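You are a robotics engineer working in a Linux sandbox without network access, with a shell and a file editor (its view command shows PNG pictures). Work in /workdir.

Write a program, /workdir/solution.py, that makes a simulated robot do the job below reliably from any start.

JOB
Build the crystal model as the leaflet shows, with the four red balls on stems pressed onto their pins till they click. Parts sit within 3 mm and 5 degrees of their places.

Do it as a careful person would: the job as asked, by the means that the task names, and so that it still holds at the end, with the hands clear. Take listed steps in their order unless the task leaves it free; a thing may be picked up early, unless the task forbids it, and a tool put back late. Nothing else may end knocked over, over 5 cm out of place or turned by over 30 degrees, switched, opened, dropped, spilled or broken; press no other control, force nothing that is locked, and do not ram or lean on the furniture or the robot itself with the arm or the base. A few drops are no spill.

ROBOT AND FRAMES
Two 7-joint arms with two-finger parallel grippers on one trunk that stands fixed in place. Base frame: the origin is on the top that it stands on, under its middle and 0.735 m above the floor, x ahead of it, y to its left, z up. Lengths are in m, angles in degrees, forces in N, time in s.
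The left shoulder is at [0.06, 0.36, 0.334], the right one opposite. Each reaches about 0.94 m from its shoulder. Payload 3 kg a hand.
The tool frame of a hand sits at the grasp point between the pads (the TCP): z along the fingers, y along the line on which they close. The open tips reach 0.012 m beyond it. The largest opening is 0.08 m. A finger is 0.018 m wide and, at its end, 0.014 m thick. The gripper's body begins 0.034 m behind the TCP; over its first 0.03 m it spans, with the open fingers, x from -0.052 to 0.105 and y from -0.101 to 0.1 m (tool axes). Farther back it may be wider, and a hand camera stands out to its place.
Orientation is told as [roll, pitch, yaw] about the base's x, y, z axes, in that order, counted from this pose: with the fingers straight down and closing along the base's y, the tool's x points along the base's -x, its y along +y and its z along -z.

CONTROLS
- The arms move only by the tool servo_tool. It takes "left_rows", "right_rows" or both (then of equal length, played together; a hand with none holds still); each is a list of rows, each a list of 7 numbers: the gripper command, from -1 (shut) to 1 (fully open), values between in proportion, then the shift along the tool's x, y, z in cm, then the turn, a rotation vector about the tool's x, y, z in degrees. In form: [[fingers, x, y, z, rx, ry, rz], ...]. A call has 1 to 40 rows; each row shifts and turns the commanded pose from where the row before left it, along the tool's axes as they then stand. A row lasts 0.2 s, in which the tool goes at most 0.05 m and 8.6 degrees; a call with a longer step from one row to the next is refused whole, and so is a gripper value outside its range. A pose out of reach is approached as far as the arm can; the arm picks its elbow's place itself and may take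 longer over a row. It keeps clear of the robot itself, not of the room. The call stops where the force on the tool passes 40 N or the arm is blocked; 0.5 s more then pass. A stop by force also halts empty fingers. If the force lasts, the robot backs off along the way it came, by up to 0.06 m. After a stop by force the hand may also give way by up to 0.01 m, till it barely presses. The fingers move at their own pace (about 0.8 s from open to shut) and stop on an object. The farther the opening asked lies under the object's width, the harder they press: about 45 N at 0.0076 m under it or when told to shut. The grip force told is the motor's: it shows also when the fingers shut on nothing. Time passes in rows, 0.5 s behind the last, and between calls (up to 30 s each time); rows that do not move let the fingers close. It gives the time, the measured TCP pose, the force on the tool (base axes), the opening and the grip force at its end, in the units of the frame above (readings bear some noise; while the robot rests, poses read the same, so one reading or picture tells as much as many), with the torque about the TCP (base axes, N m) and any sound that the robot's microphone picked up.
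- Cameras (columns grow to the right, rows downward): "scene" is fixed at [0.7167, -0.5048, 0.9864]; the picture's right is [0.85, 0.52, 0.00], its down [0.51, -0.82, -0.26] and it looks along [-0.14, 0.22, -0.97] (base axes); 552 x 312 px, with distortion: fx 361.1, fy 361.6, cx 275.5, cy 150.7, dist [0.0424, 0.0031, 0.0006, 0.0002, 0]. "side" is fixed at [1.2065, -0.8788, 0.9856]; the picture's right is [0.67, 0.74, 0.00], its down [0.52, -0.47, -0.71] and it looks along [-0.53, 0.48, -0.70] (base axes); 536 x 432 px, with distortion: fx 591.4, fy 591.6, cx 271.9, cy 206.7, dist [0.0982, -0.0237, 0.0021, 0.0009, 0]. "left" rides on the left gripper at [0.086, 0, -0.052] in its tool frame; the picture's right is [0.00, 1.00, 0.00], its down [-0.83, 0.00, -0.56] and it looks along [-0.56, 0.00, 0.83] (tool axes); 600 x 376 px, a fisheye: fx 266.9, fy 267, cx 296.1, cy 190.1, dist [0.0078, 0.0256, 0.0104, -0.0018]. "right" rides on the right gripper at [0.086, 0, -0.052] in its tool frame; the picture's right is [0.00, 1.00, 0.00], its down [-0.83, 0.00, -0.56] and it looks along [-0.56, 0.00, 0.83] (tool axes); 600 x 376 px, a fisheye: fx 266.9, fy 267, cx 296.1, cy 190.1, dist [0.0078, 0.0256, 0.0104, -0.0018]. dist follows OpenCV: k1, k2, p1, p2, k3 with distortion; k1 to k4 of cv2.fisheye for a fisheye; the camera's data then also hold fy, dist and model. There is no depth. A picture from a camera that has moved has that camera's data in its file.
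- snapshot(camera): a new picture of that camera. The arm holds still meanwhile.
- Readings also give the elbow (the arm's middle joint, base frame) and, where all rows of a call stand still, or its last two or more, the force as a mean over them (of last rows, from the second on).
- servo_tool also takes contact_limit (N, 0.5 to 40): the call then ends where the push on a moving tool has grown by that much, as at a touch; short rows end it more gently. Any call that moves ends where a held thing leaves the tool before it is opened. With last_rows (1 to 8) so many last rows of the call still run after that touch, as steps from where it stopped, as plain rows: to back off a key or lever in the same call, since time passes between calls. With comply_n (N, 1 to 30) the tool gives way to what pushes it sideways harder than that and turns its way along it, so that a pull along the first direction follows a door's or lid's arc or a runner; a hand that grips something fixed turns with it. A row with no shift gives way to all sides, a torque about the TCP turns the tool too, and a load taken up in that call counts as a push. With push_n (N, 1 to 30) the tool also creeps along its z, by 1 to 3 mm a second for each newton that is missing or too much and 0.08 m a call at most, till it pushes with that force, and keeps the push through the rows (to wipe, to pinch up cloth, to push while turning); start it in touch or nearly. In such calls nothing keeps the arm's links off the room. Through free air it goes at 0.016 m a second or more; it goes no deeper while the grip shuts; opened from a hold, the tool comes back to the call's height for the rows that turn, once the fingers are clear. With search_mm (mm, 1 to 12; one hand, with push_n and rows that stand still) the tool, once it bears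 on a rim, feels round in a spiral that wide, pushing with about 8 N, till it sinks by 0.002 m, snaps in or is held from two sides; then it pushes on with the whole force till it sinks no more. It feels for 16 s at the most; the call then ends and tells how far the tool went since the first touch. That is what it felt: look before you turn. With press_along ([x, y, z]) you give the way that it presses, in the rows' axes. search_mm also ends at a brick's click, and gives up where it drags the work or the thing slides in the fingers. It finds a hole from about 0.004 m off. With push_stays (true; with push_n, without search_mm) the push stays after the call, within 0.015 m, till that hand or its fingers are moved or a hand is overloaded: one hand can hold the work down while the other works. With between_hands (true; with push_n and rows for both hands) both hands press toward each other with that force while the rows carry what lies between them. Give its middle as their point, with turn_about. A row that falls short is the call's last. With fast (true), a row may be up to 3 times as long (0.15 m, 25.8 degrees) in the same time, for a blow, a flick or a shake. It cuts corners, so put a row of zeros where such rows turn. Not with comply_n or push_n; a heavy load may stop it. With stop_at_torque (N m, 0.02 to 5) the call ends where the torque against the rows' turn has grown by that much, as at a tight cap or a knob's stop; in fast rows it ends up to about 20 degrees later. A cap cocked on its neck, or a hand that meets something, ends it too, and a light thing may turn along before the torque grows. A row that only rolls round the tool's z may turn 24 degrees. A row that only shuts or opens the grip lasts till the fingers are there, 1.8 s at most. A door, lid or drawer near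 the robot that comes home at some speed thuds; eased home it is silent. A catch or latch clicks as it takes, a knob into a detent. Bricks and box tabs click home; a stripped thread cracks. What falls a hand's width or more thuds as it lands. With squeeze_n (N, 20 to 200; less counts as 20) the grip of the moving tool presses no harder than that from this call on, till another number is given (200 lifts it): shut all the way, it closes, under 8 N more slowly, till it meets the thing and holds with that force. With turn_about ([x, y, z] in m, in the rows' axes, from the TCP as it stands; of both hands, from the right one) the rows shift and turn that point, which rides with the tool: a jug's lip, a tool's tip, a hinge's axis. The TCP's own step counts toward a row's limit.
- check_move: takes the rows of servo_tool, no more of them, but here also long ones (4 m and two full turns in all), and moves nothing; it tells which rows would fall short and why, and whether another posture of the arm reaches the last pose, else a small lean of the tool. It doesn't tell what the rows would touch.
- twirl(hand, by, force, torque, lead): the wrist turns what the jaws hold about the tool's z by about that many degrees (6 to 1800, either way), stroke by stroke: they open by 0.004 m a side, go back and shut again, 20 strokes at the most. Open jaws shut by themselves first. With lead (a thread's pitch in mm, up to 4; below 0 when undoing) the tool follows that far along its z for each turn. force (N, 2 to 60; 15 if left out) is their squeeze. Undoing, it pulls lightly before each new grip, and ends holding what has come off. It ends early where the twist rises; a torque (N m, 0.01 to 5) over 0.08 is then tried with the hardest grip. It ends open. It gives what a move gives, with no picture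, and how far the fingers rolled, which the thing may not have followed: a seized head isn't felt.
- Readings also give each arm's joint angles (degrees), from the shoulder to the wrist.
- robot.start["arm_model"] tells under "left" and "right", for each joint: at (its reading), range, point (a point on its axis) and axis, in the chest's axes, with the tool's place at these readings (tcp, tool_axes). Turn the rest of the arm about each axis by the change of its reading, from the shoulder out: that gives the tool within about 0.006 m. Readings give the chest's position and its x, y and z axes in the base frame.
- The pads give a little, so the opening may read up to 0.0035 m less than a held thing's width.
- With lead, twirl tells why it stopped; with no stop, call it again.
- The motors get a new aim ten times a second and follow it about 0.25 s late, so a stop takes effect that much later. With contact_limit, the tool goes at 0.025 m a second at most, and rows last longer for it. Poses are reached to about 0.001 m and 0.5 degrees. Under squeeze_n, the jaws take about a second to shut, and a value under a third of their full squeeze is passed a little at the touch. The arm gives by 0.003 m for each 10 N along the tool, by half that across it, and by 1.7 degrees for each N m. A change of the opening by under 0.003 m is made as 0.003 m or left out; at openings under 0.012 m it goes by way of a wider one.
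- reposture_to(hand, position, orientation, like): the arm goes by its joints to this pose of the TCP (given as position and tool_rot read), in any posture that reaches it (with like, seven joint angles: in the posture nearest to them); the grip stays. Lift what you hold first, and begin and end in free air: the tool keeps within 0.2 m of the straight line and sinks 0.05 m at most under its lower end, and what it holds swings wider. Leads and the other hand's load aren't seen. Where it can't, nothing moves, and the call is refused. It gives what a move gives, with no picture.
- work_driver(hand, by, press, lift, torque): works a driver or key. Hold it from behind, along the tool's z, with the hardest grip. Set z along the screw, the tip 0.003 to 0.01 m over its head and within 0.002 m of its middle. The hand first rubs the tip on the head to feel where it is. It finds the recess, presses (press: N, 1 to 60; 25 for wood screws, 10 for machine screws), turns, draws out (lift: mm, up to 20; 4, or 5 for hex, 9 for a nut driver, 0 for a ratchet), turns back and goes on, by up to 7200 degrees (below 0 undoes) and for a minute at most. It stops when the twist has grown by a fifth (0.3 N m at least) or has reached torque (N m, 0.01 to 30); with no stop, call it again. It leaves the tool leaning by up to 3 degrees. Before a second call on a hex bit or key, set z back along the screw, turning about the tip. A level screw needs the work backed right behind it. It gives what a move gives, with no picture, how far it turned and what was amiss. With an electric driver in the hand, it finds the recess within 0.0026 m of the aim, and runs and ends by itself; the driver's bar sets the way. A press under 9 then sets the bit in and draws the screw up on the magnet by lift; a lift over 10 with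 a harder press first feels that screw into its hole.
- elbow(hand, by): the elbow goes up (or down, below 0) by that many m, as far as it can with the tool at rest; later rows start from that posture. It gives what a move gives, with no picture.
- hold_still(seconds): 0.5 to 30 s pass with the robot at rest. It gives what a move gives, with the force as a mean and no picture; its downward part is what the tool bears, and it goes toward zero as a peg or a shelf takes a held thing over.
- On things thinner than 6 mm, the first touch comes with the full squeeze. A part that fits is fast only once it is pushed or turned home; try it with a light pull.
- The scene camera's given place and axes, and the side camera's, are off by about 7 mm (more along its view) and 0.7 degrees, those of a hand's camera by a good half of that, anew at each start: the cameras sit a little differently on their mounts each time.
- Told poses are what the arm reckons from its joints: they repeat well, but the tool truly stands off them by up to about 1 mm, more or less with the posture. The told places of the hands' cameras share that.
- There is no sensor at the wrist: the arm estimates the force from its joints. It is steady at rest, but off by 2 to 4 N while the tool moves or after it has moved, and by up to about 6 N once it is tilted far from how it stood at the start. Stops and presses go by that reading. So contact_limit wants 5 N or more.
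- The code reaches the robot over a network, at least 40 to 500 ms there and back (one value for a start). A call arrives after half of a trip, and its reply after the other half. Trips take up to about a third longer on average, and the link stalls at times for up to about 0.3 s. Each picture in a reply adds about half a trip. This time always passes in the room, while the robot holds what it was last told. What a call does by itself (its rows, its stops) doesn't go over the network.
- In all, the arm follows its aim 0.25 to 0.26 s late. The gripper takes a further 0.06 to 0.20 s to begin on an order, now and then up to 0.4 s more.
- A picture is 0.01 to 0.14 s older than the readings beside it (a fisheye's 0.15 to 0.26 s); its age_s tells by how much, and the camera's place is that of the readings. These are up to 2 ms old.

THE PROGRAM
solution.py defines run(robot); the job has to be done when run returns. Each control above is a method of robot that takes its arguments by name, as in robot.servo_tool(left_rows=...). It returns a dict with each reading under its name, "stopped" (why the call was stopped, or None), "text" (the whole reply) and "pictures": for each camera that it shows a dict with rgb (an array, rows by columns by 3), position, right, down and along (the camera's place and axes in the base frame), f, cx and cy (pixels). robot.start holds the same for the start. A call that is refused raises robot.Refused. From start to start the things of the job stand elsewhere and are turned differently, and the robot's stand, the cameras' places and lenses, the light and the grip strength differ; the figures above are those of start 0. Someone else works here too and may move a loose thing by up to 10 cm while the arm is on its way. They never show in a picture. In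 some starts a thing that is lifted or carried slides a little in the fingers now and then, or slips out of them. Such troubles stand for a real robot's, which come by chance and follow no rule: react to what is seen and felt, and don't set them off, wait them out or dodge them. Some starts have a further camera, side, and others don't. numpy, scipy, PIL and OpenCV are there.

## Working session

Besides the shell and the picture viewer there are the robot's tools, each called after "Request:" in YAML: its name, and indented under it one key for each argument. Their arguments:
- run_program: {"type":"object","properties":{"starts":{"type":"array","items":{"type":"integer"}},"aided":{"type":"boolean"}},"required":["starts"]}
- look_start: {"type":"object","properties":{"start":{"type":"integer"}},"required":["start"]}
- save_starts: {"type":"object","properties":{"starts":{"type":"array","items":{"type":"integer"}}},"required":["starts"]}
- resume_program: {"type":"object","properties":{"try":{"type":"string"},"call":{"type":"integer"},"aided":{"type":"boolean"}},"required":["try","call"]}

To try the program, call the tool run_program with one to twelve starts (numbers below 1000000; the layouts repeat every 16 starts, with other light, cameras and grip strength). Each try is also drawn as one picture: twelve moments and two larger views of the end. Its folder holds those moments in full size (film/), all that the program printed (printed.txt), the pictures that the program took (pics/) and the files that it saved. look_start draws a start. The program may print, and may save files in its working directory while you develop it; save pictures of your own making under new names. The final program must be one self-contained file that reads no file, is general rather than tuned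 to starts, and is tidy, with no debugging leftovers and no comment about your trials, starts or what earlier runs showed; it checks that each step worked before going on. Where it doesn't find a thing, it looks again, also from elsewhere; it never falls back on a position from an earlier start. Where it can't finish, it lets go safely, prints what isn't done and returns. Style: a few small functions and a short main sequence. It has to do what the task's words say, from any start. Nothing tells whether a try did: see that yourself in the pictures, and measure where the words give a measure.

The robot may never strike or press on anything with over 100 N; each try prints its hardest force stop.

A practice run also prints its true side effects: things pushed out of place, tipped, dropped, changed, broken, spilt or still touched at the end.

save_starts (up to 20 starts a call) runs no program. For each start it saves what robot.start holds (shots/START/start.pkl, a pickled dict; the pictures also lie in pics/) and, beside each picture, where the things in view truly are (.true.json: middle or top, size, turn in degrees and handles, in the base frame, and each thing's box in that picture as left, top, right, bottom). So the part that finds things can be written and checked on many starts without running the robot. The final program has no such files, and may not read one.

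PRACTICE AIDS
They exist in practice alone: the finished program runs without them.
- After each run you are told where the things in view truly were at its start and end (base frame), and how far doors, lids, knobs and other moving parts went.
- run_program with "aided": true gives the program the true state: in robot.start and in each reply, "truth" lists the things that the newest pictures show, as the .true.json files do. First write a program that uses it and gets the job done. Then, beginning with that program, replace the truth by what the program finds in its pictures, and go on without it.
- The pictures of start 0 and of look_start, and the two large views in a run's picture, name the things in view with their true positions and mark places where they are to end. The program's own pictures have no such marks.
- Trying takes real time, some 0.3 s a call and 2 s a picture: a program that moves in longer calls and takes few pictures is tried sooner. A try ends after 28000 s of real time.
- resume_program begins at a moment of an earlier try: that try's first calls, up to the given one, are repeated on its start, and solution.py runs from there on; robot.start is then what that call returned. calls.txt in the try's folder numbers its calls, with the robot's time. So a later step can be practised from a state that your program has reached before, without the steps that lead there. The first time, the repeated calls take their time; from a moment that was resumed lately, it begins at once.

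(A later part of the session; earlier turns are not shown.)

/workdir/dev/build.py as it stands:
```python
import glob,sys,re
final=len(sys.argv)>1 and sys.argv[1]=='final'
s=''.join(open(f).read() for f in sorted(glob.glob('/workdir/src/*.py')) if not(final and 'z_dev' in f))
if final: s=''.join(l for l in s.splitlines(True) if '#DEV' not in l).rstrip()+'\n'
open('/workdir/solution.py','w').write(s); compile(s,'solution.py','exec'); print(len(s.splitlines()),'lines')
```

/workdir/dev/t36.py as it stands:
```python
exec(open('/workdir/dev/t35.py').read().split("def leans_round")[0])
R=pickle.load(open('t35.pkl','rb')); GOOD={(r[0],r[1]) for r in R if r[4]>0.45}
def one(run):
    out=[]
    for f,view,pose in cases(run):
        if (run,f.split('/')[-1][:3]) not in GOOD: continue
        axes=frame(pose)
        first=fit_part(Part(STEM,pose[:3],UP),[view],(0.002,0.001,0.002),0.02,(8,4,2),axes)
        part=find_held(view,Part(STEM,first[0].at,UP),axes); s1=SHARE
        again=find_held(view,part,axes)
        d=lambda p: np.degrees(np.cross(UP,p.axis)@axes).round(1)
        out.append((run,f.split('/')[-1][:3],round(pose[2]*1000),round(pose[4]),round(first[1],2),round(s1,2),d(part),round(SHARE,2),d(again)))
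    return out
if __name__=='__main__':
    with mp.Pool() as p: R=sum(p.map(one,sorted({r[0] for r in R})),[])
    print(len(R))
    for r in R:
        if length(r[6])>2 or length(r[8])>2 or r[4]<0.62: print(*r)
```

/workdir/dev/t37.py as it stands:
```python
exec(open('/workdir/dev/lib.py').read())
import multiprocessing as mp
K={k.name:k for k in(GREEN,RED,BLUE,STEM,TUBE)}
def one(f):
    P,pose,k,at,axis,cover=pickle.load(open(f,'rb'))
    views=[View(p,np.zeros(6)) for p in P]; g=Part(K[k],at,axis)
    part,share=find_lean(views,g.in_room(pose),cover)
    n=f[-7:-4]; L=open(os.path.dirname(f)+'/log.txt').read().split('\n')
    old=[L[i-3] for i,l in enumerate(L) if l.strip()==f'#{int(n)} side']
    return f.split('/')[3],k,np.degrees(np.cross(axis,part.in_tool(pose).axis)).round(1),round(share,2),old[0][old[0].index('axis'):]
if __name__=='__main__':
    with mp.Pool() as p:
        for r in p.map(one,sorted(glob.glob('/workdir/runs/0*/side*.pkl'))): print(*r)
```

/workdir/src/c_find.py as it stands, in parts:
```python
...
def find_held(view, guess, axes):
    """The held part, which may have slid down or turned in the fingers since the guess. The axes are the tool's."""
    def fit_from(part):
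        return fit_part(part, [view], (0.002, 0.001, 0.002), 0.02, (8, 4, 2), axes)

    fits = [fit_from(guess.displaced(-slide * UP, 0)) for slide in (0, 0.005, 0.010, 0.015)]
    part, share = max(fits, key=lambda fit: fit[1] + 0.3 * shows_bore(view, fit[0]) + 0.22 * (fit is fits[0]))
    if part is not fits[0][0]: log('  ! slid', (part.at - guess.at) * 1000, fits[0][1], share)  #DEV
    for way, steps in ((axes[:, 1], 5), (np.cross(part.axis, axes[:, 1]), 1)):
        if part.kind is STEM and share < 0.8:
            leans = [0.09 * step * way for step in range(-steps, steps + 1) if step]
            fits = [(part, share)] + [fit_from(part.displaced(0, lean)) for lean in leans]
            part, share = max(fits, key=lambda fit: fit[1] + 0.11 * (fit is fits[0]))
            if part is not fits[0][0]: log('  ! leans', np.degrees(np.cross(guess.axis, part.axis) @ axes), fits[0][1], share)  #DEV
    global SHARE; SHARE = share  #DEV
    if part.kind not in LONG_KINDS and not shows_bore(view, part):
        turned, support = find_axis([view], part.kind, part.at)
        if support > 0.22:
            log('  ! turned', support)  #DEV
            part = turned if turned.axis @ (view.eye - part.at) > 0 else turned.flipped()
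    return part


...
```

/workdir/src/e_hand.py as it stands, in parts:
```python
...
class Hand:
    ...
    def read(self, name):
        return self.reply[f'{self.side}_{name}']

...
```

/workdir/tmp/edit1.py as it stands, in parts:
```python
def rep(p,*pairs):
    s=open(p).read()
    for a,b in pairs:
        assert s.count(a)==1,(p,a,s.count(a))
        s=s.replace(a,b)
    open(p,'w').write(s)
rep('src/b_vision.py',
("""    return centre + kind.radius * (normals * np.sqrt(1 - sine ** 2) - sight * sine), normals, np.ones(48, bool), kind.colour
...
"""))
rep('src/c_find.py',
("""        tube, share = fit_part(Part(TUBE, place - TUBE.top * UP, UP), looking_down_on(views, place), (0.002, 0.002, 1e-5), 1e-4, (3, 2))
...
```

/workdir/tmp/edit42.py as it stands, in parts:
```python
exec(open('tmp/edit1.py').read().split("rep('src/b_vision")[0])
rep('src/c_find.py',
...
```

```bash
cd /workdir && cat tmp/edit1.py | head -12 && python3 - <<'E'
exec(open('tmp/edit1.py').read().split("rep('src/b_vision")[0])
rep('src/c_find.py',("((axes[:, 1], 5), (np.cross","((axes[:, 1], 3), (np.cross"))
s=open('dev/t37.py').read()
s=s.replace("old[0][old[0].index('axis'):]","(old[0][old[0].index('axis'):] if old and 'axis' in old[0] else '?')")
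open('dev/t37.py','w').write(s)
E
cat dev/lib.py; python3 dev/build.py; nproc; cd tmp && ls t35.pkl; time python3 ../dev/t36.py 2>&1 | tail -30
```

```text
def rep(p,*pairs):
    s=open(p).read()
    for a,b in pairs:
        assert s.count(a)==1,(p,a,s.count(a))
        s=s.replace(a,b)
    open(p,'w').write(s)
rep('src/b_vision.py',
("""    return centre + kind.radius * (normals * np.sqrt(1 - sine ** 2) - sight * sine), normals, np.ones(48, bool), kind.colour
""","""    points = centre + kind.radius * (normals * np.sqrt(1 - sine ** 2) - sight * sine)
    return points, normals, np.ones(48, bool), kind.colour
"""),
("""        pieces.append(shaft_outline(on_plate(plate, post.x, post.y, np.linspace(0.05, post.tip - 0.003, 14)), ROD_RADIUS, eye))
import pickle,sys,time,os,glob,json
os.chdir('/workdir/tmp')
exec(''.join(open(f).read() for f in sorted(glob.glob('/workdir/src/*.py'))))
_LOG=sys.stdout
np.set_printoptions(suppress=True,linewidth=200)
def pic(f):
    j=json.load(open(f[:-4]+'.json')); j={k:(np.array(v) if isinstance(v,list) else v) for k,v in j.items()}
    j['rgb']=cv2.imread(f)[...,::-1].copy(); return j
def pics(run): return [pic(f) for f in sorted(glob.glob(f'/workdir/runs/{run}/pics/*_right.png'),key=lambda f:int(f.split('/')[-1].split('_')[0]))][1:]
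def calibrated(run):
    P=pics(run); f=f'cal_{run}.pkl'
    if not os.path.exists(f): pickle.dump(calibrate([View(p,np.zeros(6)) for p in P[:10]]),open(f,'wb'))
    m=pickle.load(open(f,'rb')); return [View(p,m) for p in P],m
def crop(view,outline,centre,half,scale,name):
    c=np.round(view.pixel(centre)).astype(int); x0,y0=max(c[0]-half,0),max(c[1]-half,0)
    im=cv2.resize(view.picture['rgb'][y0:y0+2*half,x0:x0+2*half,::-1],None,fx=scale,fy=scale,interpolation=cv2.INTER_CUBIC)
    for pts,_,seen,_ in outline:
        for p in view.pixel(pts)[seen]: cv2.circle(im,tuple(np.round(((p-[x0,y0]+0.5)*scale-0.5)*8).astype(int).tolist()),8,(255,0,255),-1,cv2.LINE_AA,3)
    if name: cv2.imwrite(name,im)
    return im
1441 lines
2
t35.pkl
311
014_start57 210 264 0 0.92 0.92 [3.6 0.1 0. ] 0.88 [3.8 0.1 0. ]
024_start125 176 117 0 0.58 0.61 [-0.   0.3  0. ] 0.64 [-0.1  0.4  0. ]
027_start135 175 264 -1 0.48 0.83 [-7.5 -0.5  0.1] 0.8 [-7.6 -0.6  0.1]
027_start135 178 119 0 0.5 0.67 [-6.8 -0.4  0. ] 0.71 [-7.2 -0.1  0.1]
027_start135 192 118 0 0.52 0.65 [-8.8 -0.3  0. ] 0.65 [-9.   0.4  0. ]
027_start135 206 265 0 0.6 0.83 [-10.7   4.8   0.1] 0.85 [-10.7   4.8   0.1]
027_start135 210 118 0 0.55 0.56 [-0.1 -0.5 -0. ] 0.55 [-0.  -0.6 -0. ]
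027_start135 224 117 1 0.51 0.65 [-10.7  -0.1  -0.1] 0.64 [-10.7   0.2  -0.1]
027_start135 239 264 2 0.52 0.6 [ 0.3 -0.1  0. ] 0.6 [0.5 0.  0. ]
027_start135 242 118 2 0.51 0.52 [ 0.3 -0.1  0. ] 0.5 [ 0.4 -0.1  0. ]
027_start135 256 116 2 0.58 0.63 [-0.3 -0.  -0. ] 0.62 [-0.4  0.1 -0. ]
027_start135 259 117 2 0.49 0.57 [-0.4 -0.3 -0. ] 0.56 [-0.5 -0.6 -0. ]
027_start136 286 117 0 0.57 0.86 [-7.3  0.2  0. ] 0.83 [-7.1  0.1  0. ]
027_start136 300 117 0 0.53 0.73 [-12.6   2.   -0.1] 0.87 [-12.4   3.   -0. ]
027_start136 314 262 0 0.59 0.59 [-0.3 -1.2  0. ] 0.6 [-0.3 -1.5  0. ]
027_start136 317 115 1 0.51 0.5 [-0.7 -0.7 -0. ] 0.51 [-0.9 -0.8 -0. ]
027_start136 330 113 2 0.45 0.47 [-0.2 -0.8  0. ] 0.49 [-0. -1.  0.]
027_start138 171 264 0 0.87 0.88 [-2.5  0.3 -0. ] 0.84 [-2.6  0.4 -0. ]
real	3m36.475s
user	7m3.959s
sys	0m0.752s
```

```bash
cd /workdir/tmp && time python3 ../dev/t37.py 2>&1 | tail -60
```

```text
013_start44 red ball on a stem [-0.5  0.4 -0. ] 0.68 ?
013_start44 spacer tube [1.4 2.4 0. ] 0.76 ?
013_start44 blue ball [0.5 0.3 0.3] 0.71 ?
013_start45 red ball on a stem [-0.9  0.6 -0. ] 0.71 ?
013_start45 spacer tube [-1.7 -1.8  0. ] 0.58 ?
013_start45 blue ball [-0.3  0.3 -0.1] 0.79 ?
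014_start47 red ball on a stem [-0.4 -0.  -0.5] 0.82 axis [-0.40 -0.00 -0.48] share 0.819
014_start57 red ball on a stem [3.9 0.3 4.6] 0.75 axis [3.8 0.28 4.5] share 0.74
015_start74 red ball on a stem [ 2.5 -1.7  2.9] 0.7 axis [2.5 -1.5 2.9] share 0.703
016_start101 red ball on a stem [ 4.9 13.6  5.8] 0.63 axis [4.9 13.7 5.9] share 0.62
017_start103 spacer tube [-0.2 -0.2 -0.3] 0.78 axis [-0.21 -0.22 -0.29] share 0.78
020_start122 red ball on a stem [ 9.7 -5.  11.5] 0.75 axis [8.8 -6.2 10.5] share 0.725
021_start114 spacer tube [ 0.2 -5.5  0.3] 0.57 axis [0.25 -5.5 0.29] share 0.575
021_start114 spacer tube [0.3 6.3 0.7] 0.63 axis [0.31 6.3 0.70] share 0.626
021_start114 spacer tube [-0.5 -3.4 -0.9] 0.67 axis [-0.54 -3.4 -0.91] share 0.669
021_start119 red ball on a stem [ 2.2 -1.2  2.7] 0.88 axis [2.2 -1.2 2.7] share 0.881
024_start127 red ball on a stem [1.9 2.6 2.2] 0.58 axis [1.9 2.6 2.2] share 0.58
024_start130 red ball on a stem [2.8 0.8 3.4] 0.75 axis [2.8 0.78 3.4] share 0.75
024_start132 red ball on a stem [-2.4  1.6 -2.9] 0.78 axis [-2.4 1.6 -2.9] share 0.776
024_start134 red ball on a stem [5.6 2.8 6.7] 0.83 axis [5.6 2.8 6.7] share 0.833
027_start136 red ball on a stem [-0.6  2.9 -3.5] 0.72 axis [-0.62 2.9 -3.5] share 0.717
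027_start139 red ball on a stem [2.5 0.7 3. ] 0.77 axis [2.5 0.68 3.0] share 0.767
real	2m0.549s
user	3m39.980s
sys	0m0.216s
```

```bash
cd /workdir && cp -r src old/src6 && python3 dev/build.py && tail -5 solution.py
```

```text
1441 lines
    for pts, _, seen, _ in outline:
        for p in view.pixel(pts)[seen]: cv2.circle(im, tuple(np.round((p * 2 + 0.5) * 8).astype(int).tolist()), 8, (255, 0, 255), -1, cv2.LINE_AA, 3)
    cv2.imwrite('o%03d.jpg' % len(_SHOTS), im)
def finish():
    log('real time', _time.time() - _T0, 'cpu', _time.process_time()); print('\n' * 25)
```

Request:
run_program:
  starts: [152,153,154,155,156,157,158,159,160,161,162,163]

```text
start 152: the program ran to its end; ended at 828 s after 397 calls; force stops 0; side effects: none; picture: runs/030_start152/film.png
truly, at the start (base frame, m): strontium ball middle [0.722, -0.36, 0.027], turned 11.0 degrees; spacer tube middle [0.219, -0.245, 0.044], turned 6.0 degrees; strontium ball middle [0.708, -0.29, 0.027], turned 11.0 degrees; strontium ball middle [0.792, -0.346, 0.027], turned 11.0 degrees; spacer tube middle [0.268, -0.241, 0.044], turned 6.0 degrees; strontium ball middle [0.778, -0.276, 0.027], turned 11.0 degrees; strontium ball middle [0.863, -0.332, 0.027], turned 11.0 degrees; spacer tube middle [0.365, -0.231, 0.044], turned 6.0 degrees; strontium ball middle [0.849, -0.262, 0.027], turned 11.0 degrees; strontium ball middle [0.934, -0.318, 0.027], turned 11.0 degrees; spacer tube middle [0.414, -0.227, 0.044], turned 6.0 degrees; strontium ball middle [0.919, -0.247, 0.027], turned 11.0 degrees; oxygen ball middle [0.694, -0.219, 0.022], turned 11.0 degrees; oxygen ball middle [0.764, -0.205, 0.022], turned 11.0 degrees; titanium ball middle [0.316, -0.236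, 0.049], turned 6.0 degrees; oxygen stem middle [0.214, -0.166, 0.053], turned 96.0 degrees
truly, at the end (base frame, m): strontium ball middle [0.495, -0.185, 0.041], turned 27.0 degrees; spacer tube middle [0.605, -0.295, 0.096], turned 15.0 degrees; strontium ball middle [0.605, -0.185, 0.041], turned 21.0 degrees; strontium ball middle [0.606, -0.295, 0.041], turned 26.0 degrees; spacer tube middle [0.495, -0.296, 0.096], turned 21.0 degrees; strontium ball middle [0.495, -0.294, 0.041], turned 20.0 degrees; strontium ball middle [0.496, -0.295, 0.151], turned -65.0 degrees; spacer tube middle [0.605, -0.184, 0.096], turned 29.0 degrees; strontium ball middle [0.495, -0.185, 0.151], turned 20.0 degrees; strontium ball middle [0.605, -0.185, 0.151], turned -97.0 degrees; spacer tube middle [0.494, -0.185, 0.096], turned 46.0 degrees; strontium ball middle [0.605, -0.295, 0.151], turned -101.0 degrees; oxygen ball middle [0.55, -0.24, 0.041], turned -17.0 degrees; oxygen ball middle [0.55, -0.24, 0.151], turned 29.0 degrees; titanium ball middle [0.55, -0.239, 0.096], turned 38.0 degrees; oxygen stem middle [0.55, -0.295, 0.067], turned -15.0 degrees

start 153: the program ran to its end; ended at 773 s after 403 calls; force stops 0; side effects: none; picture: runs/030_start153/film.png
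truly, at the start (base frame, m): strontium ball middle [0.722, -0.396, 0.027], turned 4.0 degrees; spacer tube middle [0.176, -0.263, 0.044], turned -24.0 degrees; strontium ball middle [0.717, -0.324, 0.027], turned 4.0 degrees; strontium ball middle [0.793, -0.391, 0.027], turned 4.0 degrees; spacer tube middle [0.221, -0.283, 0.044], turned -24.0 degrees; strontium ball middle [0.789, -0.32, 0.027], turned 4.0 degrees; strontium ball middle [0.865, -0.387, 0.027], turned 4.0 degrees; spacer tube middle [0.31, -0.322, 0.044], turned -24.0 degrees; strontium ball middle [0.86, -0.315, 0.027], turned 4.0 degrees; strontium ball middle [0.937, -0.382, 0.027], turned 4.0 degrees; spacer tube middle [0.355, -0.342, 0.044], turned -24.0 degrees; strontium ball middle [0.932, -0.31, 0.027], turned 4.0 degrees; oxygen ball middle [0.712, -0.253, 0.022], turned 4.0 degrees; oxygen ball middle [0.784, -0.248, 0.022], turned 4.0 degrees; titanium ball middle [0.266, -0.302, 0.049], turned -24.0 degrees; oxygen stem middle [0.211, -0.191, 0.053], turned 66.0 degrees
truly, at the end (base frame, m): strontium ball middle [0.605, -0.185, 0.041], turned 24.0 degrees; spacer tube middle [0.605, -0.295, 0.096], turned -16.0 degrees; strontium ball middle [0.496, -0.185, 0.041], turned 16.0 degrees; strontium ball middle [0.605, -0.295, 0.041], turned 24.0 degrees; spacer tube middle [0.495, -0.295, 0.096], turned -5.0 degrees; strontium ball middle [0.495, -0.295, 0.041], turned 16.0 degrees; strontium ball middle [0.496, -0.294, 0.151], turned -69.0 degrees; spacer tube middle [0.604, -0.185, 0.096], turned -1.0 degrees; strontium ball middle [0.495, -0.184, 0.151], turned -59.0 degrees; strontium ball middle [0.605, -0.185, 0.151], turned -114.0 degrees; spacer tube middle [0.495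, -0.185, 0.096], turned 13.0 degrees; strontium ball middle [0.605, -0.295, 0.151], turned -89.0 degrees; oxygen ball middle [0.551, -0.24, 0.151], turned 99.0 degrees; oxygen ball middle [0.55, -0.239, 0.041], turned 44.0 degrees; titanium ball middle [0.55, -0.239, 0.096], turned -24.0 degrees; oxygen stem middle [0.55, -0.295, 0.067], turned -57.0 degrees

start 154: the program ran to its end; ended at 1163 s after 616 calls; force stops 0; side effects: none; picture: runs/030_start154/film.png
truly, at the start (base frame, m): strontium ball middle [0.7, -0.373, 0.027], turned 2.0 degrees; spacer tube middle [0.17, -0.274, 0.044], turned -25.0 degrees; strontium ball middle [0.698, -0.301, 0.027], turned 2.0 degrees; strontium ball middle [0.772, -0.37, 0.027], turned 2.0 degrees; spacer tube middle [0.214, -0.295, 0.044], turned -25.0 degrees; strontium ball middle [0.77, -0.298, 0.027], turned 2.0 degrees; strontium ball middle [0.844, -0.367, 0.027], turned 2.0 degrees; spacer tube middle [0.303, -0.336, 0.044], turned -25.0 degrees; strontium ball middle [0.842, -0.295, 0.027], turned 2.0 degrees; strontium ball middle [0.916, -0.365, 0.027], turned 2.0 degrees; spacer tube middle [0.347, -0.357, 0.044], turned -25.0 degrees; strontium ball middle [0.914, -0.293, 0.027], turned 2.0 degrees; oxygen ball middle [0.695, -0.229, 0.022], turned 2.0 degrees; oxygen ball middle [0.767, -0.226, 0.022], turned 2.0 degrees; titanium ball middle [0.258, -0.316, 0.049], turned -25.0 degrees; oxygen stem middle [0.206, -0.203, 0.053], turned 65.0 degrees
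truly, at the end (base frame, m): strontium ball middle [0.606, -0.295, 0.041], turned 18.0 degrees; spacer tube middle [0.605, -0.295, 0.096], turned -64.0 degrees; strontium ball middle [0.495, -0.185, 0.041], turned 12.0 degrees; strontium ball middle [0.606, -0.184, 0.041], turned 18.0 degrees; spacer tube middle [0.495, -0.295, 0.096], turned 27.0 degrees; strontium ball middle [0.495, -0.294, 0.041], turned 12.0 degrees; strontium ball middle [0.495, -0.185, 0.151], turned 18.0 degrees; spacer tube middle [0.605, -0.185, 0.096], turned -1.0 degrees; strontium ball middle [0.496, -0.295, 0.151], turned 12.0 degrees; strontium ball middle [1.093, -0.404, 0.02], turned -132.0 degrees; spacer tube middle [0.496, -0.185, 0.096], turned 4.0 degrees; strontium ball middle [0.605, -0.294, 0.151], turned -92.0 degrees; oxygen ball middle [0.55, -0.24, 0.151], turned -100.0 degrees; oxygen ball middle [0.55, -0.239, 0.041], turned 34.0 degrees; titanium ball middle [0.55, -0.24, 0.096], turned 12.0 degrees; oxygen stem middle [0.55, -0.295, 0.067], turned -72.0 degrees
Setback: the green ball is not in the fingers.
Setback: no green ball is where the hand can take it.
Setback: no green ball is where the hand can take it.
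Setback: no green ball is where the hand can take it.
Setback: no green ball is where the hand can take it.
Setback: no green ball is where the hand can take it.
Setback: no green ball is where the hand can take it.
Setback: no green ball is where the hand can take it.
Setback: no green ball is where the hand can take it.
Setback: no green ball is where the hand can take it.
Not done, since no green ball is where the hand can take it. Still to go on: green ball

start 155: the program ran to its end; ended at 764 s after 421 calls; force stops 0; side effects: none; picture: runs/030_start155/film.png
truly, at the start (base frame, m): strontium ball middle [0.72, -0.326, 0.027], turned 8.0 degrees; spacer tube middle [0.199, -0.3, 0.044], turned 23.0 degrees; strontium ball middle [0.709, -0.255, 0.027], turned 8.0 degrees; strontium ball middle [0.791, -0.316, 0.027], turned 8.0 degrees; spacer tube middle [0.244, -0.281, 0.044], turned 23.0 degrees; strontium ball middle [0.781, -0.245, 0.027], turned 8.0 degrees; strontium ball middle [0.862, -0.306, 0.027], turned 8.0 degrees; spacer tube middle [0.334, -0.243, 0.044], turned 23.0 degrees; strontium ball middle [0.852, -0.234, 0.027], turned 8.0 degrees; strontium ball middle [0.933, -0.295, 0.027], turned 8.0 degrees; spacer tube middle [0.38, -0.224, 0.044], turned 23.0 degrees; strontium ball middle [0.923, -0.224, 0.027], turned 8.0 degrees; oxygen ball middle [0.699, -0.183, 0.022], turned 8.0 degrees; oxygen ball middle [0.77, -0.173, 0.022], turned 8.0 degrees; titanium ball middle [0.289, -0.262, 0.049], turned 23.0 degrees; oxygen stem middle [0.171, -0.225, 0.053], turned 113.0 degrees
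truly, at the end (base frame, m): strontium ball middle [0.496, -0.185, 0.041], turned 22.0 degrees; spacer tube middle [0.605, -0.295, 0.096], turned 65.0 degrees; strontium ball middle [0.605, -0.185, 0.041], turned 27.0 degrees; strontium ball middle [0.606, -0.295, 0.041], turned 21.0 degrees; spacer tube middle [0.495, -0.295, 0.096], turned 31.0 degrees; strontium ball middle [0.495, -0.294, 0.041], turned 6.0 degrees; strontium ball middle [0.495, -0.294, 0.151], turned -70.0 degrees; spacer tube middle [0.605, -0.185, 0.096], turned 46.0 degrees; strontium ball middle [0.495, -0.185, 0.151], turned -61.0 degrees; strontium ball middle [0.605, -0.186, 0.151], turned -101.0 degrees; spacer tube middle [0.495, -0.185, 0.096], turned 49.0 degrees; strontium ball middle [0.605, -0.296, 0.151], turned -106.0 degrees; oxygen ball middle [0.55, -0.24, 0.041], turned -1.0 degrees; oxygen ball middle [0.55, -0.239, 0.151], turned 24.0 degrees; titanium ball middle [0.55, -0.24, 0.096], turned -2.0 degrees; oxygen stem middle [0.55, -0.295, 0.067], turned -28.0 degrees

start 156: the program ran to its end; ended at 797 s after 400 calls; force stops 0; side effects: none; picture: runs/030_start156/film.png
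truly, at the start (base frame, m): strontium ball middle [0.717, -0.313, 0.027], turned -20.0 degrees; spacer tube middle [0.193, -0.278, 0.044], turned -26.0 degrees; strontium ball middle [0.742, -0.246, 0.027], turned -20.0 degrees; strontium ball middle [0.785, -0.338, 0.027], turned -20.0 degrees; spacer tube middle [0.237, -0.3, 0.044], turned -26.0 degrees; strontium ball middle [0.809, -0.27, 0.027], turned -20.0 degrees; strontium ball middle [0.852, -0.363, 0.027], turned -20.0 degrees; spacer tube middle [0.325, -0.342, 0.044], turned -26.0 degrees; strontium ball middle [0.877, -0.295, 0.027], turned -20.0 degrees; strontium ball middle [0.92, -0.387, 0.027], turned -20.0 degrees; spacer tube middle [0.37, -0.363, 0.044], turned -26.0 degrees; strontium ball middle [0.945, -0.319, 0.027], turned -20.0 degrees; oxygen ball middle [0.766, -0.178, 0.022], turned -20.0 degrees; oxygen ball middle [0.834, -0.203, 0.022], turned -20.0 degrees; titanium ball middle [0.281, -0.321, 0.049], turned -26.0 degrees; oxygen stem middle [0.23, -0.207, 0.053], turned 64.0 degrees
truly, at the end (base frame, m): strontium ball middle [0.495, -0.186, 0.041], turned 7.0 degrees; spacer tube middle [0.605, -0.295, 0.096], turned -28.0 degrees; strontium ball middle [0.606, -0.184, 0.041], turned 15.0 degrees; strontium ball middle [0.495, -0.295, 0.041], turned 9.0 degrees; spacer tube middle [0.495, -0.295, 0.096], turned 1.0 degrees; strontium ball middle [0.606, -0.295, 0.041], turned 4.0 degrees; strontium ball middle [0.496, -0.184, 0.151], turned 10.0 degrees; spacer tube middle [0.605, -0.185, 0.096], turned -14.0 degrees; strontium ball middle [0.495, -0.294, 0.151], turned -115.0 degrees; strontium ball middle [0.606, -0.295, 0.151], turned -138.0 degrees; spacer tube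 middle [0.495, -0.185, 0.096], turned 4.0 degrees; strontium ball middle [0.605, -0.186, 0.151], turned -142.0 degrees; oxygen ball middle [0.551, -0.24, 0.041], turned -3.0 degrees; oxygen ball middle [0.551, -0.24, 0.151], turned -1.0 degrees; titanium ball middle [0.55, -0.24, 0.096], turned -21.0 degrees; oxygen stem middle [0.55, -0.295, 0.067], turned -67.0 degrees

start 157: the program ran to its end; ended at 1286 s after 615 calls; force stops 0; side effects: cm low3 on the floor; picture: runs/030_start157/film.png
truly, at the start (base frame, m): strontium ball middle [0.691, -0.382, 0.027], turned 2.0 degrees; spacer tube middle [0.211, -0.268, 0.044], turned -2.0 degrees; strontium ball middle [0.688, -0.31, 0.027], turned 2.0 degrees; strontium ball middle [0.762, -0.38, 0.027], turned 2.0 degrees; spacer tube middle [0.26, -0.27, 0.044], turned -2.0 degrees; strontium ball middle [0.76, -0.308, 0.027], turned 2.0 degrees; strontium ball middle [0.834, -0.377, 0.027], turned 2.0 degrees; spacer tube middle [0.358, -0.273, 0.044], turned -2.0 degrees; strontium ball middle [0.832, -0.305, 0.027], turned 2.0 degrees; strontium ball middle [0.906, -0.374, 0.027], turned 2.0 degrees; spacer tube middle [0.407, -0.274, 0.044], turned -2.0 degrees; strontium ball middle [0.904, -0.302, 0.027], turned 2.0 degrees; oxygen ball middle [0.685, -0.238, 0.022], turned 2.0 degrees; oxygen ball middle [0.757, -0.236, 0.022], turned 2.0 degrees; titanium ball middle [0.309, -0.271, 0.049], turned -2.0 degrees; oxygen stem middle [0.217, -0.188, 0.053], turned 88.0 degrees
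truly, at the end (base frame, m): strontium ball middle [0.606, -0.294, 0.041], turned 19.0 degrees; spacer tube middle [0.606, -0.295, 0.096], turned 12.0 degrees; strontium ball middle [0.496, -0.185, 0.041], turned 27.0 degrees; strontium ball middle [0.495, -0.295, 0.041], turned 17.0 degrees; spacer tube middle [0.496, -0.295, 0.096], turned 4.0 degrees; strontium ball middle [0.605, -0.185, 0.041], turned 13.0 degrees; strontium ball middle [0.496, -0.294, 0.151], turned 19.0 degrees; spacer tube middle [0.606, -0.185, 0.096], turned 11.0 degrees; strontium ball middle [0.496, -0.185, 0.151], turned 13.0 degrees; strontium ball middle [0.211, -0.616, -0.714], turned 74.0 degrees; spacer tube middle [0.495, -0.185, 0.096], turned 14.0 degrees; strontium ball middle [0.606, -0.295, 0.151], turned -91.0 degrees; oxygen ball middle [0.551, -0.24, 0.151], turned -105.0 degrees; oxygen ball middle [0.55, -0.24, 0.041], turned 38.0 degrees; titanium ball middle [0.55, -0.24, 0.096], turned 9.0 degrees; oxygen stem middle [0.55, -0.295, 0.067], turned -35.0 degrees
Setback: the green ball is not in the fingers.
Setback: no green ball is where the hand can take it.
Setback: no green ball is where the hand can take it.
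Setback: no green ball is where the hand can take it.
Setback: no green ball is where the hand can take it.
Setback: no green ball is where the hand can take it.
Setback: no green ball is where the hand can take it.
Setback: no green ball is where the hand can take it.
Setback: no green ball is where the hand can take it.
Setback: no green ball is where the hand can take it.
Not done, since no green ball is where the hand can take it. Still to go on: green ball

start 158: the program ran to its end; ended at 722 s after 395 calls; force stops 0; side effects: none; picture: runs/030_start158/film.png
truly, at the start (base frame, m): strontium ball middle [0.742, -0.362, 0.027], turned 19.0 degrees; spacer tube middle [0.219, -0.251, 0.044], turned 5.0 degrees; strontium ball middle [0.718, -0.294, 0.027], turned 19.0 degrees; strontium ball middle [0.81, -0.338, 0.027], turned 19.0 degrees; spacer tube middle [0.268, -0.247, 0.044], turned 5.0 degrees; strontium ball middle [0.786, -0.27, 0.027], turned 19.0 degrees; strontium ball middle [0.878, -0.314, 0.027], turned 19.0 degrees; spacer tube middle [0.366, -0.239, 0.044], turned 5.0 degrees; strontium ball middle [0.854, -0.246, 0.027], turned 19.0 degrees; strontium ball middle [0.946, -0.29, 0.027], turned 19.0 degrees; spacer tube middle [0.415, -0.234, 0.044], turned 5.0 degrees; strontium ball middle [0.922, -0.222, 0.027], turned 19.0 degrees; oxygen ball middle [0.694, -0.226, 0.022], turned 19.0 degrees; oxygen ball middle [0.762, -0.202, 0.022], turned 19.0 degrees; titanium ball middle [0.317, -0.243, 0.049], turned 5.0 degrees; oxygen stem middle [0.216, -0.171, 0.053], turned 95.0 degrees
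truly, at the end (base frame, m): strontium ball middle [0.605, -0.184, 0.041], turned 34.0 degrees; spacer tube middle [0.605, -0.295, 0.096], turned 16.0 degrees; strontium ball middle [0.496, -0.185, 0.041], turned 13.0 degrees; strontium ball middle [0.606, -0.294, 0.041], turned 32.0 degrees; spacer tube middle [0.495, -0.296, 0.096], turned 22.0 degrees; strontium ball middle [0.496, -0.295, 0.041], turned 27.0 degrees; strontium ball middle [0.495, -0.296, 0.151], turned -74.0 degrees; spacer tube middle [0.605, -0.185, 0.096], turned 14.0 degrees; strontium ball middle [0.495, -0.186, 0.151], turned -64.0 degrees; strontium ball middle [0.605, -0.185, 0.151], turned -106.0 degrees; spacer tube middle [0.495, -0.185, 0.096], turned 46.0 degrees; strontium ball middle [0.605, -0.295, 0.151], turned -95.0 degrees; oxygen ball middle [0.55, -0.24, 0.041], turned -7.0 degrees; oxygen ball middle [0.55, -0.24, 0.151], turned 36.0 degrees; titanium ball middle [0.55, -0.239, 0.096], turned 39.0 degrees; oxygen stem middle [0.55, -0.295, 0.067], turned -46.0 degrees

start 159: the program ran to its end; ended at 718 s after 397 calls; force stops 0; side effects: none; picture: runs/030_start159/film.png
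truly, at the start (base frame, m): strontium ball middle [0.741, -0.37, 0.027], turned 6.0 degrees; spacer tube middle [0.205, -0.361, 0.044], turned -3.0 degrees; strontium ball middle [0.733, -0.299, 0.027], turned 6.0 degrees; strontium ball middle [0.812, -0.362, 0.027], turned 6.0 degrees; spacer tube middle [0.254, -0.364, 0.044], turned -3.0 degrees; strontium ball middle [0.805, -0.291, 0.027], turned 6.0 degrees; strontium ball middle [0.884, -0.354, 0.027], turned 6.0 degrees; spacer tube middle [0.352, -0.369, 0.044], turned -3.0 degrees; strontium ball middle [0.876, -0.283, 0.027], turned 6.0 degrees; strontium ball middle [0.956, -0.347, 0.027], turned 6.0 degrees; spacer tube middle [0.401, -0.372, 0.044], turned -3.0 degrees; strontium ball middle [0.948, -0.275, 0.027], turned 6.0 degrees; oxygen ball middle [0.725, -0.227, 0.022], turned 6.0 degrees; oxygen ball middle [0.797, -0.219, 0.022], turned 6.0 degrees; titanium ball middle [0.303, -0.367, 0.049], turned -3.0 degrees; oxygen stem middle [0.212, -0.282, 0.053], turned 87.0 degrees
truly, at the end (base frame, m): strontium ball middle [0.605, -0.186, 0.041], turned 23.0 degrees; spacer tube middle [0.606, -0.295, 0.096], turned 23.0 degrees; strontium ball middle [0.495, -0.185, 0.041], turned 14.0 degrees; strontium ball middle [0.606, -0.295, 0.041], turned 23.0 degrees; spacer tube middle [0.495, -0.295, 0.096], turned 58.0 degrees; strontium ball middle [0.495, -0.294, 0.041], turned 16.0 degrees; strontium ball middle [0.496, -0.295, 0.151], turned -114.0 degrees; spacer tube middle [0.605, -0.185, 0.096], turned 14.0 degrees; strontium ball middle [0.495, -0.186, 0.151], turned -89.0 degrees; strontium ball middle [0.605, -0.186, 0.151], turned -114.0 degrees; spacer tube middle [0.495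, -0.185, 0.096], turned 13.0 degrees; strontium ball middle [0.605, -0.295, 0.151], turned -105.0 degrees; oxygen ball middle [0.55, -0.24, 0.041], turned 43.0 degrees; oxygen ball middle [0.55, -0.24, 0.151], turned 26.0 degrees; titanium ball middle [0.55, -0.24, 0.096], turned 13.0 degrees; oxygen stem middle [0.55, -0.295, 0.067], turned -46.0 degrees

start 160: the program ran to its end; ended at 887 s after 436 calls; force stops 0; side effects: none; picture: runs/030_start160/film.png
truly, at the start (base frame, m): strontium ball middle [0.688, -0.318, 0.027], turned 2.0 degrees; spacer tube middle [0.209, -0.271, 0.044], turned 5.0 degrees; strontium ball middle [0.686, -0.246, 0.027], turned 2.0 degrees; strontium ball middle [0.76, -0.315, 0.027], turned 2.0 degrees; spacer tube middle [0.258, -0.267, 0.044], turned 5.0 degrees; strontium ball middle [0.758, -0.243, 0.027], turned 2.0 degrees; strontium ball middle [0.832, -0.313, 0.027], turned 2.0 degrees; spacer tube middle [0.355, -0.258, 0.044], turned 5.0 degrees; strontium ball middle [0.83, -0.241, 0.027], turned 2.0 degrees; strontium ball middle [0.904, -0.31, 0.027], turned 2.0 degrees; spacer tube middle [0.404, -0.254, 0.044], turned 5.0 degrees; strontium ball middle [0.902, -0.238, 0.027], turned 2.0 degrees; oxygen ball middle [0.683, -0.174, 0.022], turned 2.0 degrees; oxygen ball middle [0.755, -0.172, 0.022], turned 2.0 degrees; titanium ball middle [0.307, -0.263, 0.049], turned 5.0 degrees; oxygen stem middle [0.205, -0.191, 0.053], turned 95.0 degrees
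truly, at the end (base frame, m): strontium ball middle [0.495, -0.185, 0.041], turned 103.0 degrees; spacer tube middle [0.605, -0.295, 0.096], turned 4.0 degrees; strontium ball middle [0.606, -0.185, 0.041], turned 82.0 degrees; strontium ball middle [0.496, -0.295, 0.041], turned 13.0 degrees; spacer tube middle [0.494, -0.295, 0.096], turned 86.0 degrees; strontium ball middle [0.605, -0.295, 0.041], turned 23.0 degrees; strontium ball middle [0.495, -0.186, 0.151], turned 14.0 degrees; spacer tube middle [0.605, -0.186, 0.096], turned 17.0 degrees; strontium ball middle [0.495, -0.295, 0.151], turned 118.0 degrees; strontium ball middle [0.606, -0.185, 0.151], turned -107.0 degrees; spacer tube middle [0.496, -0.185, 0.096], turned 35.0 degrees; strontium ball middle [0.605, -0.295, 0.151], turned -95.0 degrees; oxygen ball middle [0.55, -0.24, 0.151], turned 1.0 degrees; oxygen ball middle [0.55, -0.24, 0.041], turned 39.0 degrees; titanium ball middle [0.55, -0.24, 0.096], turned 13.0 degrees; oxygen stem middle [0.55, -0.295, 0.067], turned -51.0 degrees
Setback: the green ball is not in the fingers.

start 161: the program ran to its end; ended at 838 s after 401 calls; force stops 0; side effects: none; picture: runs/030_start161/film.png
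truly, at the start (base frame, m): strontium ball middle [0.687, -0.373, 0.027], turned 1.0 degrees; spacer tube middle [0.185, -0.326, 0.044], turned 9.0 degrees; strontium ball middle [0.685, -0.301, 0.027], turned 1.0 degrees; strontium ball middle [0.759, -0.371, 0.027], turned 1.0 degrees; spacer tube middle [0.234, -0.318, 0.044], turned 9.0 degrees; strontium ball middle [0.757, -0.299, 0.027], turned 1.0 degrees; strontium ball middle [0.831, -0.369, 0.027], turned 1.0 degrees; spacer tube middle [0.331, -0.303, 0.044], turned 9.0 degrees; strontium ball middle [0.829, -0.297, 0.027], turned 1.0 degrees; strontium ball middle [0.903, -0.368, 0.027], turned 1.0 degrees; spacer tube middle [0.379, -0.295, 0.044], turned 9.0 degrees; strontium ball middle [0.901, -0.296, 0.027], turned 1.0 degrees; oxygen ball middle [0.683, -0.229, 0.022], turned 1.0 degrees; oxygen ball middle [0.755, -0.227, 0.022], turned 1.0 degrees; titanium ball middle [0.282, -0.311, 0.049], turned 9.0 degrees; oxygen stem middle [0.176, -0.247, 0.053], turned 99.0 degrees
truly, at the end (base frame, m): strontium ball middle [0.606, -0.294, 0.041], turned -13.0 degrees; spacer tube middle [0.606, -0.295, 0.096], turned -7.0 degrees; strontium ball middle [0.495, -0.185, 0.041], turned 26.0 degrees; strontium ball middle [0.605, -0.185, 0.041], turned 17.0 degrees; spacer tube middle [0.495, -0.295, 0.096], turned 27.0 degrees; strontium ball middle [0.495, -0.295, 0.041], turned 11.0 degrees; strontium ball middle [0.496, -0.184, 0.151], turned 17.0 degrees; spacer tube middle [0.605, -0.185, 0.096], turned 29.0 degrees; strontium ball middle [0.496, -0.294, 0.151], turned 12.0 degrees; strontium ball middle [0.605, -0.185, 0.151], turned -88.0 degrees; spacer tube middle [0.495, -0.185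, 0.096], turned 27.0 degrees; strontium ball middle [0.606, -0.295, 0.151], turned -93.0 degrees; oxygen ball middle [0.55, -0.239, 0.151], turned -101.0 degrees; oxygen ball middle [0.55, -0.239, 0.041], turned 22.0 degrees; titanium ball middle [0.55, -0.24, 0.096], turned 72.0 degrees; oxygen stem middle [0.55, -0.295, 0.067], turned -36.0 degrees

start 162: the program ran to its end; ended at 753 s after 402 calls; force stops 0; side effects: none; picture: runs/030_start162/film.png
truly, at the start (base frame, m): strontium ball middle [0.715, -0.335, 0.027], turned -1.0 degrees; spacer tube middle [0.187, -0.35, 0.044], turned 23.0 degrees; strontium ball middle [0.716, -0.263, 0.027], turned -1.0 degrees; strontium ball middle [0.787, -0.336, 0.027], turned -1.0 degrees; spacer tube middle [0.232, -0.331, 0.044], turned 23.0 degrees; strontium ball middle [0.788, -0.264, 0.027], turned -1.0 degrees; strontium ball middle [0.859, -0.336, 0.027], turned -1.0 degrees; spacer tube middle [0.322, -0.292, 0.044], turned 23.0 degrees; strontium ball middle [0.86, -0.264, 0.027], turned -1.0 degrees; strontium ball middle [0.931, -0.337, 0.027], turned -1.0 degrees; spacer tube middle [0.367, -0.273, 0.044], turned 23.0 degrees; strontium ball middle [0.932, -0.265, 0.027], turned -1.0 degrees; oxygen ball middle [0.717, -0.191, 0.022], turned -1.0 degrees; oxygen ball middle [0.789, -0.192, 0.022], turned -1.0 degrees; titanium ball middle [0.277, -0.311, 0.049], turned 23.0 degrees; oxygen stem middle [0.159, -0.275, 0.053], turned 113.0 degrees
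truly, at the end (base frame, m): strontium ball middle [0.495, -0.185, 0.041], turned 12.0 degrees; spacer tube middle [0.605, -0.295, 0.096], turned 18.0 degrees; strontium ball middle [0.605, -0.185, 0.041], turned 23.0 degrees; strontium ball middle [0.495, -0.295, 0.041], turned 11.0 degrees; spacer tube middle [0.495, -0.295, 0.096], turned 57.0 degrees; strontium ball middle [0.605, -0.295, 0.041], turned 5.0 degrees; strontium ball middle [0.495, -0.185, 0.151], turned -63.0 degrees; spacer tube middle [0.605, -0.185, 0.096], turned 71.0 degrees; strontium ball middle [0.495, -0.294, 0.151], turned -67.0 degrees; strontium ball middle [0.604, -0.184, 0.151], turned -122.0 degrees; spacer tube middle [0.495, -0.185, 0.096], turned 36.0 degrees; strontium ball middle [0.605, -0.295, 0.151], turned -111.0 degrees; oxygen ball middle [0.55, -0.24, 0.041], turned 15.0 degrees; oxygen ball middle [0.551, -0.24, 0.151], turned 2.0 degrees; titanium ball middle [0.55, -0.239, 0.096], turned 72.0 degrees; oxygen stem middle [0.55, -0.295, 0.067], turned -17.0 degrees

start 163: the program ran to its end; ended at 763 s after 402 calls; force stops 0; side effects: none; picture: runs/030_start163/film.png
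truly, at the start (base frame, m): strontium ball middle [0.702, -0.284, 0.027], turned 2.0 degrees; spacer tube middle [0.171, -0.261, 0.044], turned -14.0 degrees; strontium ball middle [0.7, -0.212, 0.027], turned 2.0 degrees; strontium ball middle [0.774, -0.282, 0.027], turned 2.0 degrees; spacer tube middle [0.219, -0.273, 0.044], turned -14.0 degrees; strontium ball middle [0.772, -0.21, 0.027], turned 2.0 degrees; strontium ball middle [0.846, -0.279, 0.027], turned 2.0 degrees; spacer tube middle [0.314, -0.296, 0.044], turned -14.0 degrees; strontium ball middle [0.843, -0.207, 0.027], turned 2.0 degrees; strontium ball middle [0.918, -0.276, 0.027], turned 2.0 degrees; spacer tube middle [0.362, -0.307, 0.044], turned -14.0 degrees; strontium ball middle [0.915, -0.204, 0.027], turned 2.0 degrees; oxygen ball middle [0.697, -0.14, 0.022], turned 2.0 degrees; oxygen ball middle [0.769, -0.138, 0.022], turned 2.0 degrees; titanium ball middle [0.267, -0.284, 0.049], turned -14.0 degrees; oxygen stem middle [0.193, -0.184, 0.053], turned 76.0 degrees
truly, at the end (base frame, m): strontium ball middle [0.605, -0.294, 0.041], turned 11.0 degrees; spacer tube middle [0.605, -0.294, 0.096], turned 5.0 degrees; strontium ball middle [0.495, -0.184, 0.041], turned 23.0 degrees; strontium ball middle [0.605, -0.185, 0.041], turned 11.0 degrees; spacer tube middle [0.495, -0.295, 0.096], turned 3.0 degrees; strontium ball middle [0.496, -0.294, 0.041], turned 22.0 degrees; strontium ball middle [0.495, -0.184, 0.151], turned 11.0 degrees; spacer tube middle [0.606, -0.185, 0.096], turned 3.0 degrees; strontium ball middle [0.496, -0.295, 0.151], turned -68.0 degrees; strontium ball middle [0.605, -0.185, 0.151], turned -108.0 degrees; spacer tube middle [0.495, -0.185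, 0.096], turned 6.0 degrees; strontium ball middle [0.605, -0.295, 0.151], turned -99.0 degrees; oxygen ball middle [0.551, -0.24, 0.041], turned 18.0 degrees; oxygen ball middle [0.551, -0.239, 0.151], turned 0.0 degrees; titanium ball middle [0.55, -0.239, 0.096], turned -17.0 degrees; oxygen stem middle [0.55, -0.295, 0.067], turned -52.0 degrees
```

```bash
cd /workdir && python3 dev/anom.py 030 | cut -c1-260 | head -120; cat dev/drops.py
```

```text
===== 030_start152 slots 19 real time 1.48e+03 cpu 90.9 | 
===== 030_start153 slots 19 real time 1.43e+03 cpu 92.8 | 
===== 030_start154 slots 19 real time 2.08e+03 cpu 182 | take it. Setback: no green ball is where the hand can take it. Not done, since no green ball is where the hand can take it. Still to go on: green ball
18 green t=694  green ball [916.7 -364.1 27.0] [149.7 30.0 0.00] short 0 
   #60 move [604.6 -184.0 209.3] [60.1 30.1 0.11]  stopped in row 5 the held thing left the tool; thud [0.50 -0.10 0.80] [-1.2 45.3 3.8 72.7 -28.7 39.1 -130.
   #60 ! setback: Setback the green ball is not in the fingers
   #60 ! survey 18 1 False
   #60 ! setback: Setback no green ball is where the hand can take it
   #60 ! survey 18 1 False
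   #60 ! setback: Setback no green ball is where the hand can take it
   #60 ! survey 18 1 False
   #60 ! setback: Setback no green ball is where the hand can take it
   #60 ! survey 18 1 False
   #60 ! setback: Setback no green ball is where the hand can take it
   #60 ! survey 18 1 False
   #60 ! setback: Setback no green ball is where the hand can take it
   #60 ! survey 18 1 False
   #60 ! setback: Setback no green ball is where the hand can take it
   #60 ! survey 18 1 False
   #60 ! setback: Setback no green ball is where the hand can take it
   #60 ! survey 18 1 False
   #60 ! setback: Setback no green ball is where the hand can take it
   #60 ! survey 18 1 False
   #60 ! setback: Setback no green ball is where the hand can take it
===== 030_start155 slots 19 real time 1.46e+03 cpu 98.4 | 
0 red t=42.5  red ball [700.0 -184.0 21.5] [45.4 -0.0 0.0] short 3.01 
   #3 down to 176 of 146
4 green t=184  green ball [791.8 -316.4 27.0] [48.4 -0.0 0.0] short 0 
   #14 ! slid [-0.22 -0.58 -9.2] 0.154 0.781
   #14 grip [0.64 -0.25 9.1] axis [0.19 -0.21 0.00] share 0.781 gap 40
8 red t=332  red ball on a stem [229.4 -200.9 82.0] [58.2 50.0 -0.00] short 0 
   #31 down to 110 of 96
   #32 down to 110 of 96
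   #32 ! side [-3.5 -5.4 -0.27] axis [-2.3 3.9 -2.7] share 0.721
===== 030_start156 slots 19 real time 1.51e+03 cpu 96.5 | 
18 green t=748  green ball [946.6 -319.9 27.0] [182.6 42.0 0.0] short 3.01 
   #58 drift [4.4 6.2]
===== 030_start157 slots 19 real time 2.19e+03 cpu 154 | take it. Setback: no green ball is where the hand can take it. Not done, since no green ball is where the hand can take it. Still to go on: green ball
18 green t=778  green ball [907.3 -374.1 27.0] [164.0 20.0 -0.00] short 0 
   #60 move [605.8 -185.3 208.7] [60.0 19.8 0.28]  stopped in row 18 the held thing left the tool thud [1.7 -2.0 0.60] [28.8 21.6 -14.0 108.7 -16.7 56.6 -64.
   #60 ! setback: Setback the green ball is not in the fingers
   #60 ! survey 18 0 False
   #60 ! setback: Setback no green ball is where the hand can take it
   #60 ! survey 18 0 False
   #60 ! setback: Setback no green ball is where the hand can take it
   #60 ! survey 18 0 False
   #60 ! setback: Setback no green ball is where the hand can take it
   #60 ! survey 18 0 False
   #60 ! setback: Setback no green ball is where the hand can take it
   #60 ! survey 18 0 False
   #60 ! setback: Setback no green ball is where the hand can take it
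   #60 ! survey 18 0 False
   #60 ! setback: Setback no green ball is where the hand can take it
   #60 ! survey 18 0 False
   #60 ! setback: Setback no green ball is where the hand can take it
   #60 ! survey 18 0 False
   #60 ! setback: Setback no green ball is where the hand can take it
   #60 ! survey 18 0 False
   #60 ! setback: Setback no green ball is where the hand can take it
===== 030_start158 slots 19 real time 1.39e+03 cpu 89.9 | 
===== 030_start159 slots 19 real time 1.39e+03 cpu 90.6 | 
9 red t=371  red ball on a stem [212.4 -282.4 82.0] [42.0 50.0 0.0] short 0 
   #34 down to 108 of 96
18 green t=672  green ball [958.0 -346.6 27.0] [180.9 42.0 0.00] short 9.02 
   #59 drift [7.3 8.3]
===== 030_start160 slots 19 real time 1.6e+03 cpu 100 | 
16 green t=695  green ball [829.7 -241.3 27.0] [38.8 -0.0 0.0] short 0 
   #53 move [829.3 -240.4 86.8] [38.8 0.05 0.0]  stopped in row 3 the held thing left the tool; None [0.40 -0.30 -0.50] [9.0 61.2 -0.20 58.7 0.20 60.3 -30.0]
   #53 ! setback: Setback the green ball is not in the fingers
   #53 ! survey 16 3 False
===== 030_start161 slots 19 real time 1.48e+03 cpu 89.8 | 
3 green t=176  green ball [758.0 -298.7 27.0] [50.0 -0.0 0.0] short 0 
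   #12 down to 188 of 147
===== 030_start162 slots 19 real time 1.45e+03 cpu 90.5 | 
===== 030_start163 slots 19 real time 1.41e+03 cpu 93.3 | 
import re,glob,collections,numpy as np
picks=collections.Counter(); runs=0
for f in sorted(glob.glob('/workdir/runs/0*/log.txt')):
    L=open(f).read().split('\n'); plan=None; runs+=1
    for i,l in enumerate(L):
        m=re.match(r'\s+plan (.*?) \[(.*?)\] \[(.*?)\]',l)
        if m: plan=(m[1],np.array(m[2].split(),float),np.array(m[3].split(),float))
        if l.startswith('    shut') and plan: picks[plan[0], int(round(plan[2][1]/10)*10)]+=1
        if l.startswith('=='): slot=l.split()[1]
        if ('left the tool' in l and 'move' in l) and plan:
            m=re.match(r'\s+move \[(.*?)\].*?miss \[(.*?)\].*row (\d+)',l)
            p=np.array(m[1].split(),float)+np.array(m[2].split(),float)
            print(f.split('/')[3],slot,plan[0],'tilt',plan[2][1],'moved',np.round(p-plan[1]),'row',m[3])
        if '! slid' in l and plan: print('      slid',f.split('/')[3],slot,plan[0],l.strip()[:50])
print(runs); print(sorted(picks.items()))
```

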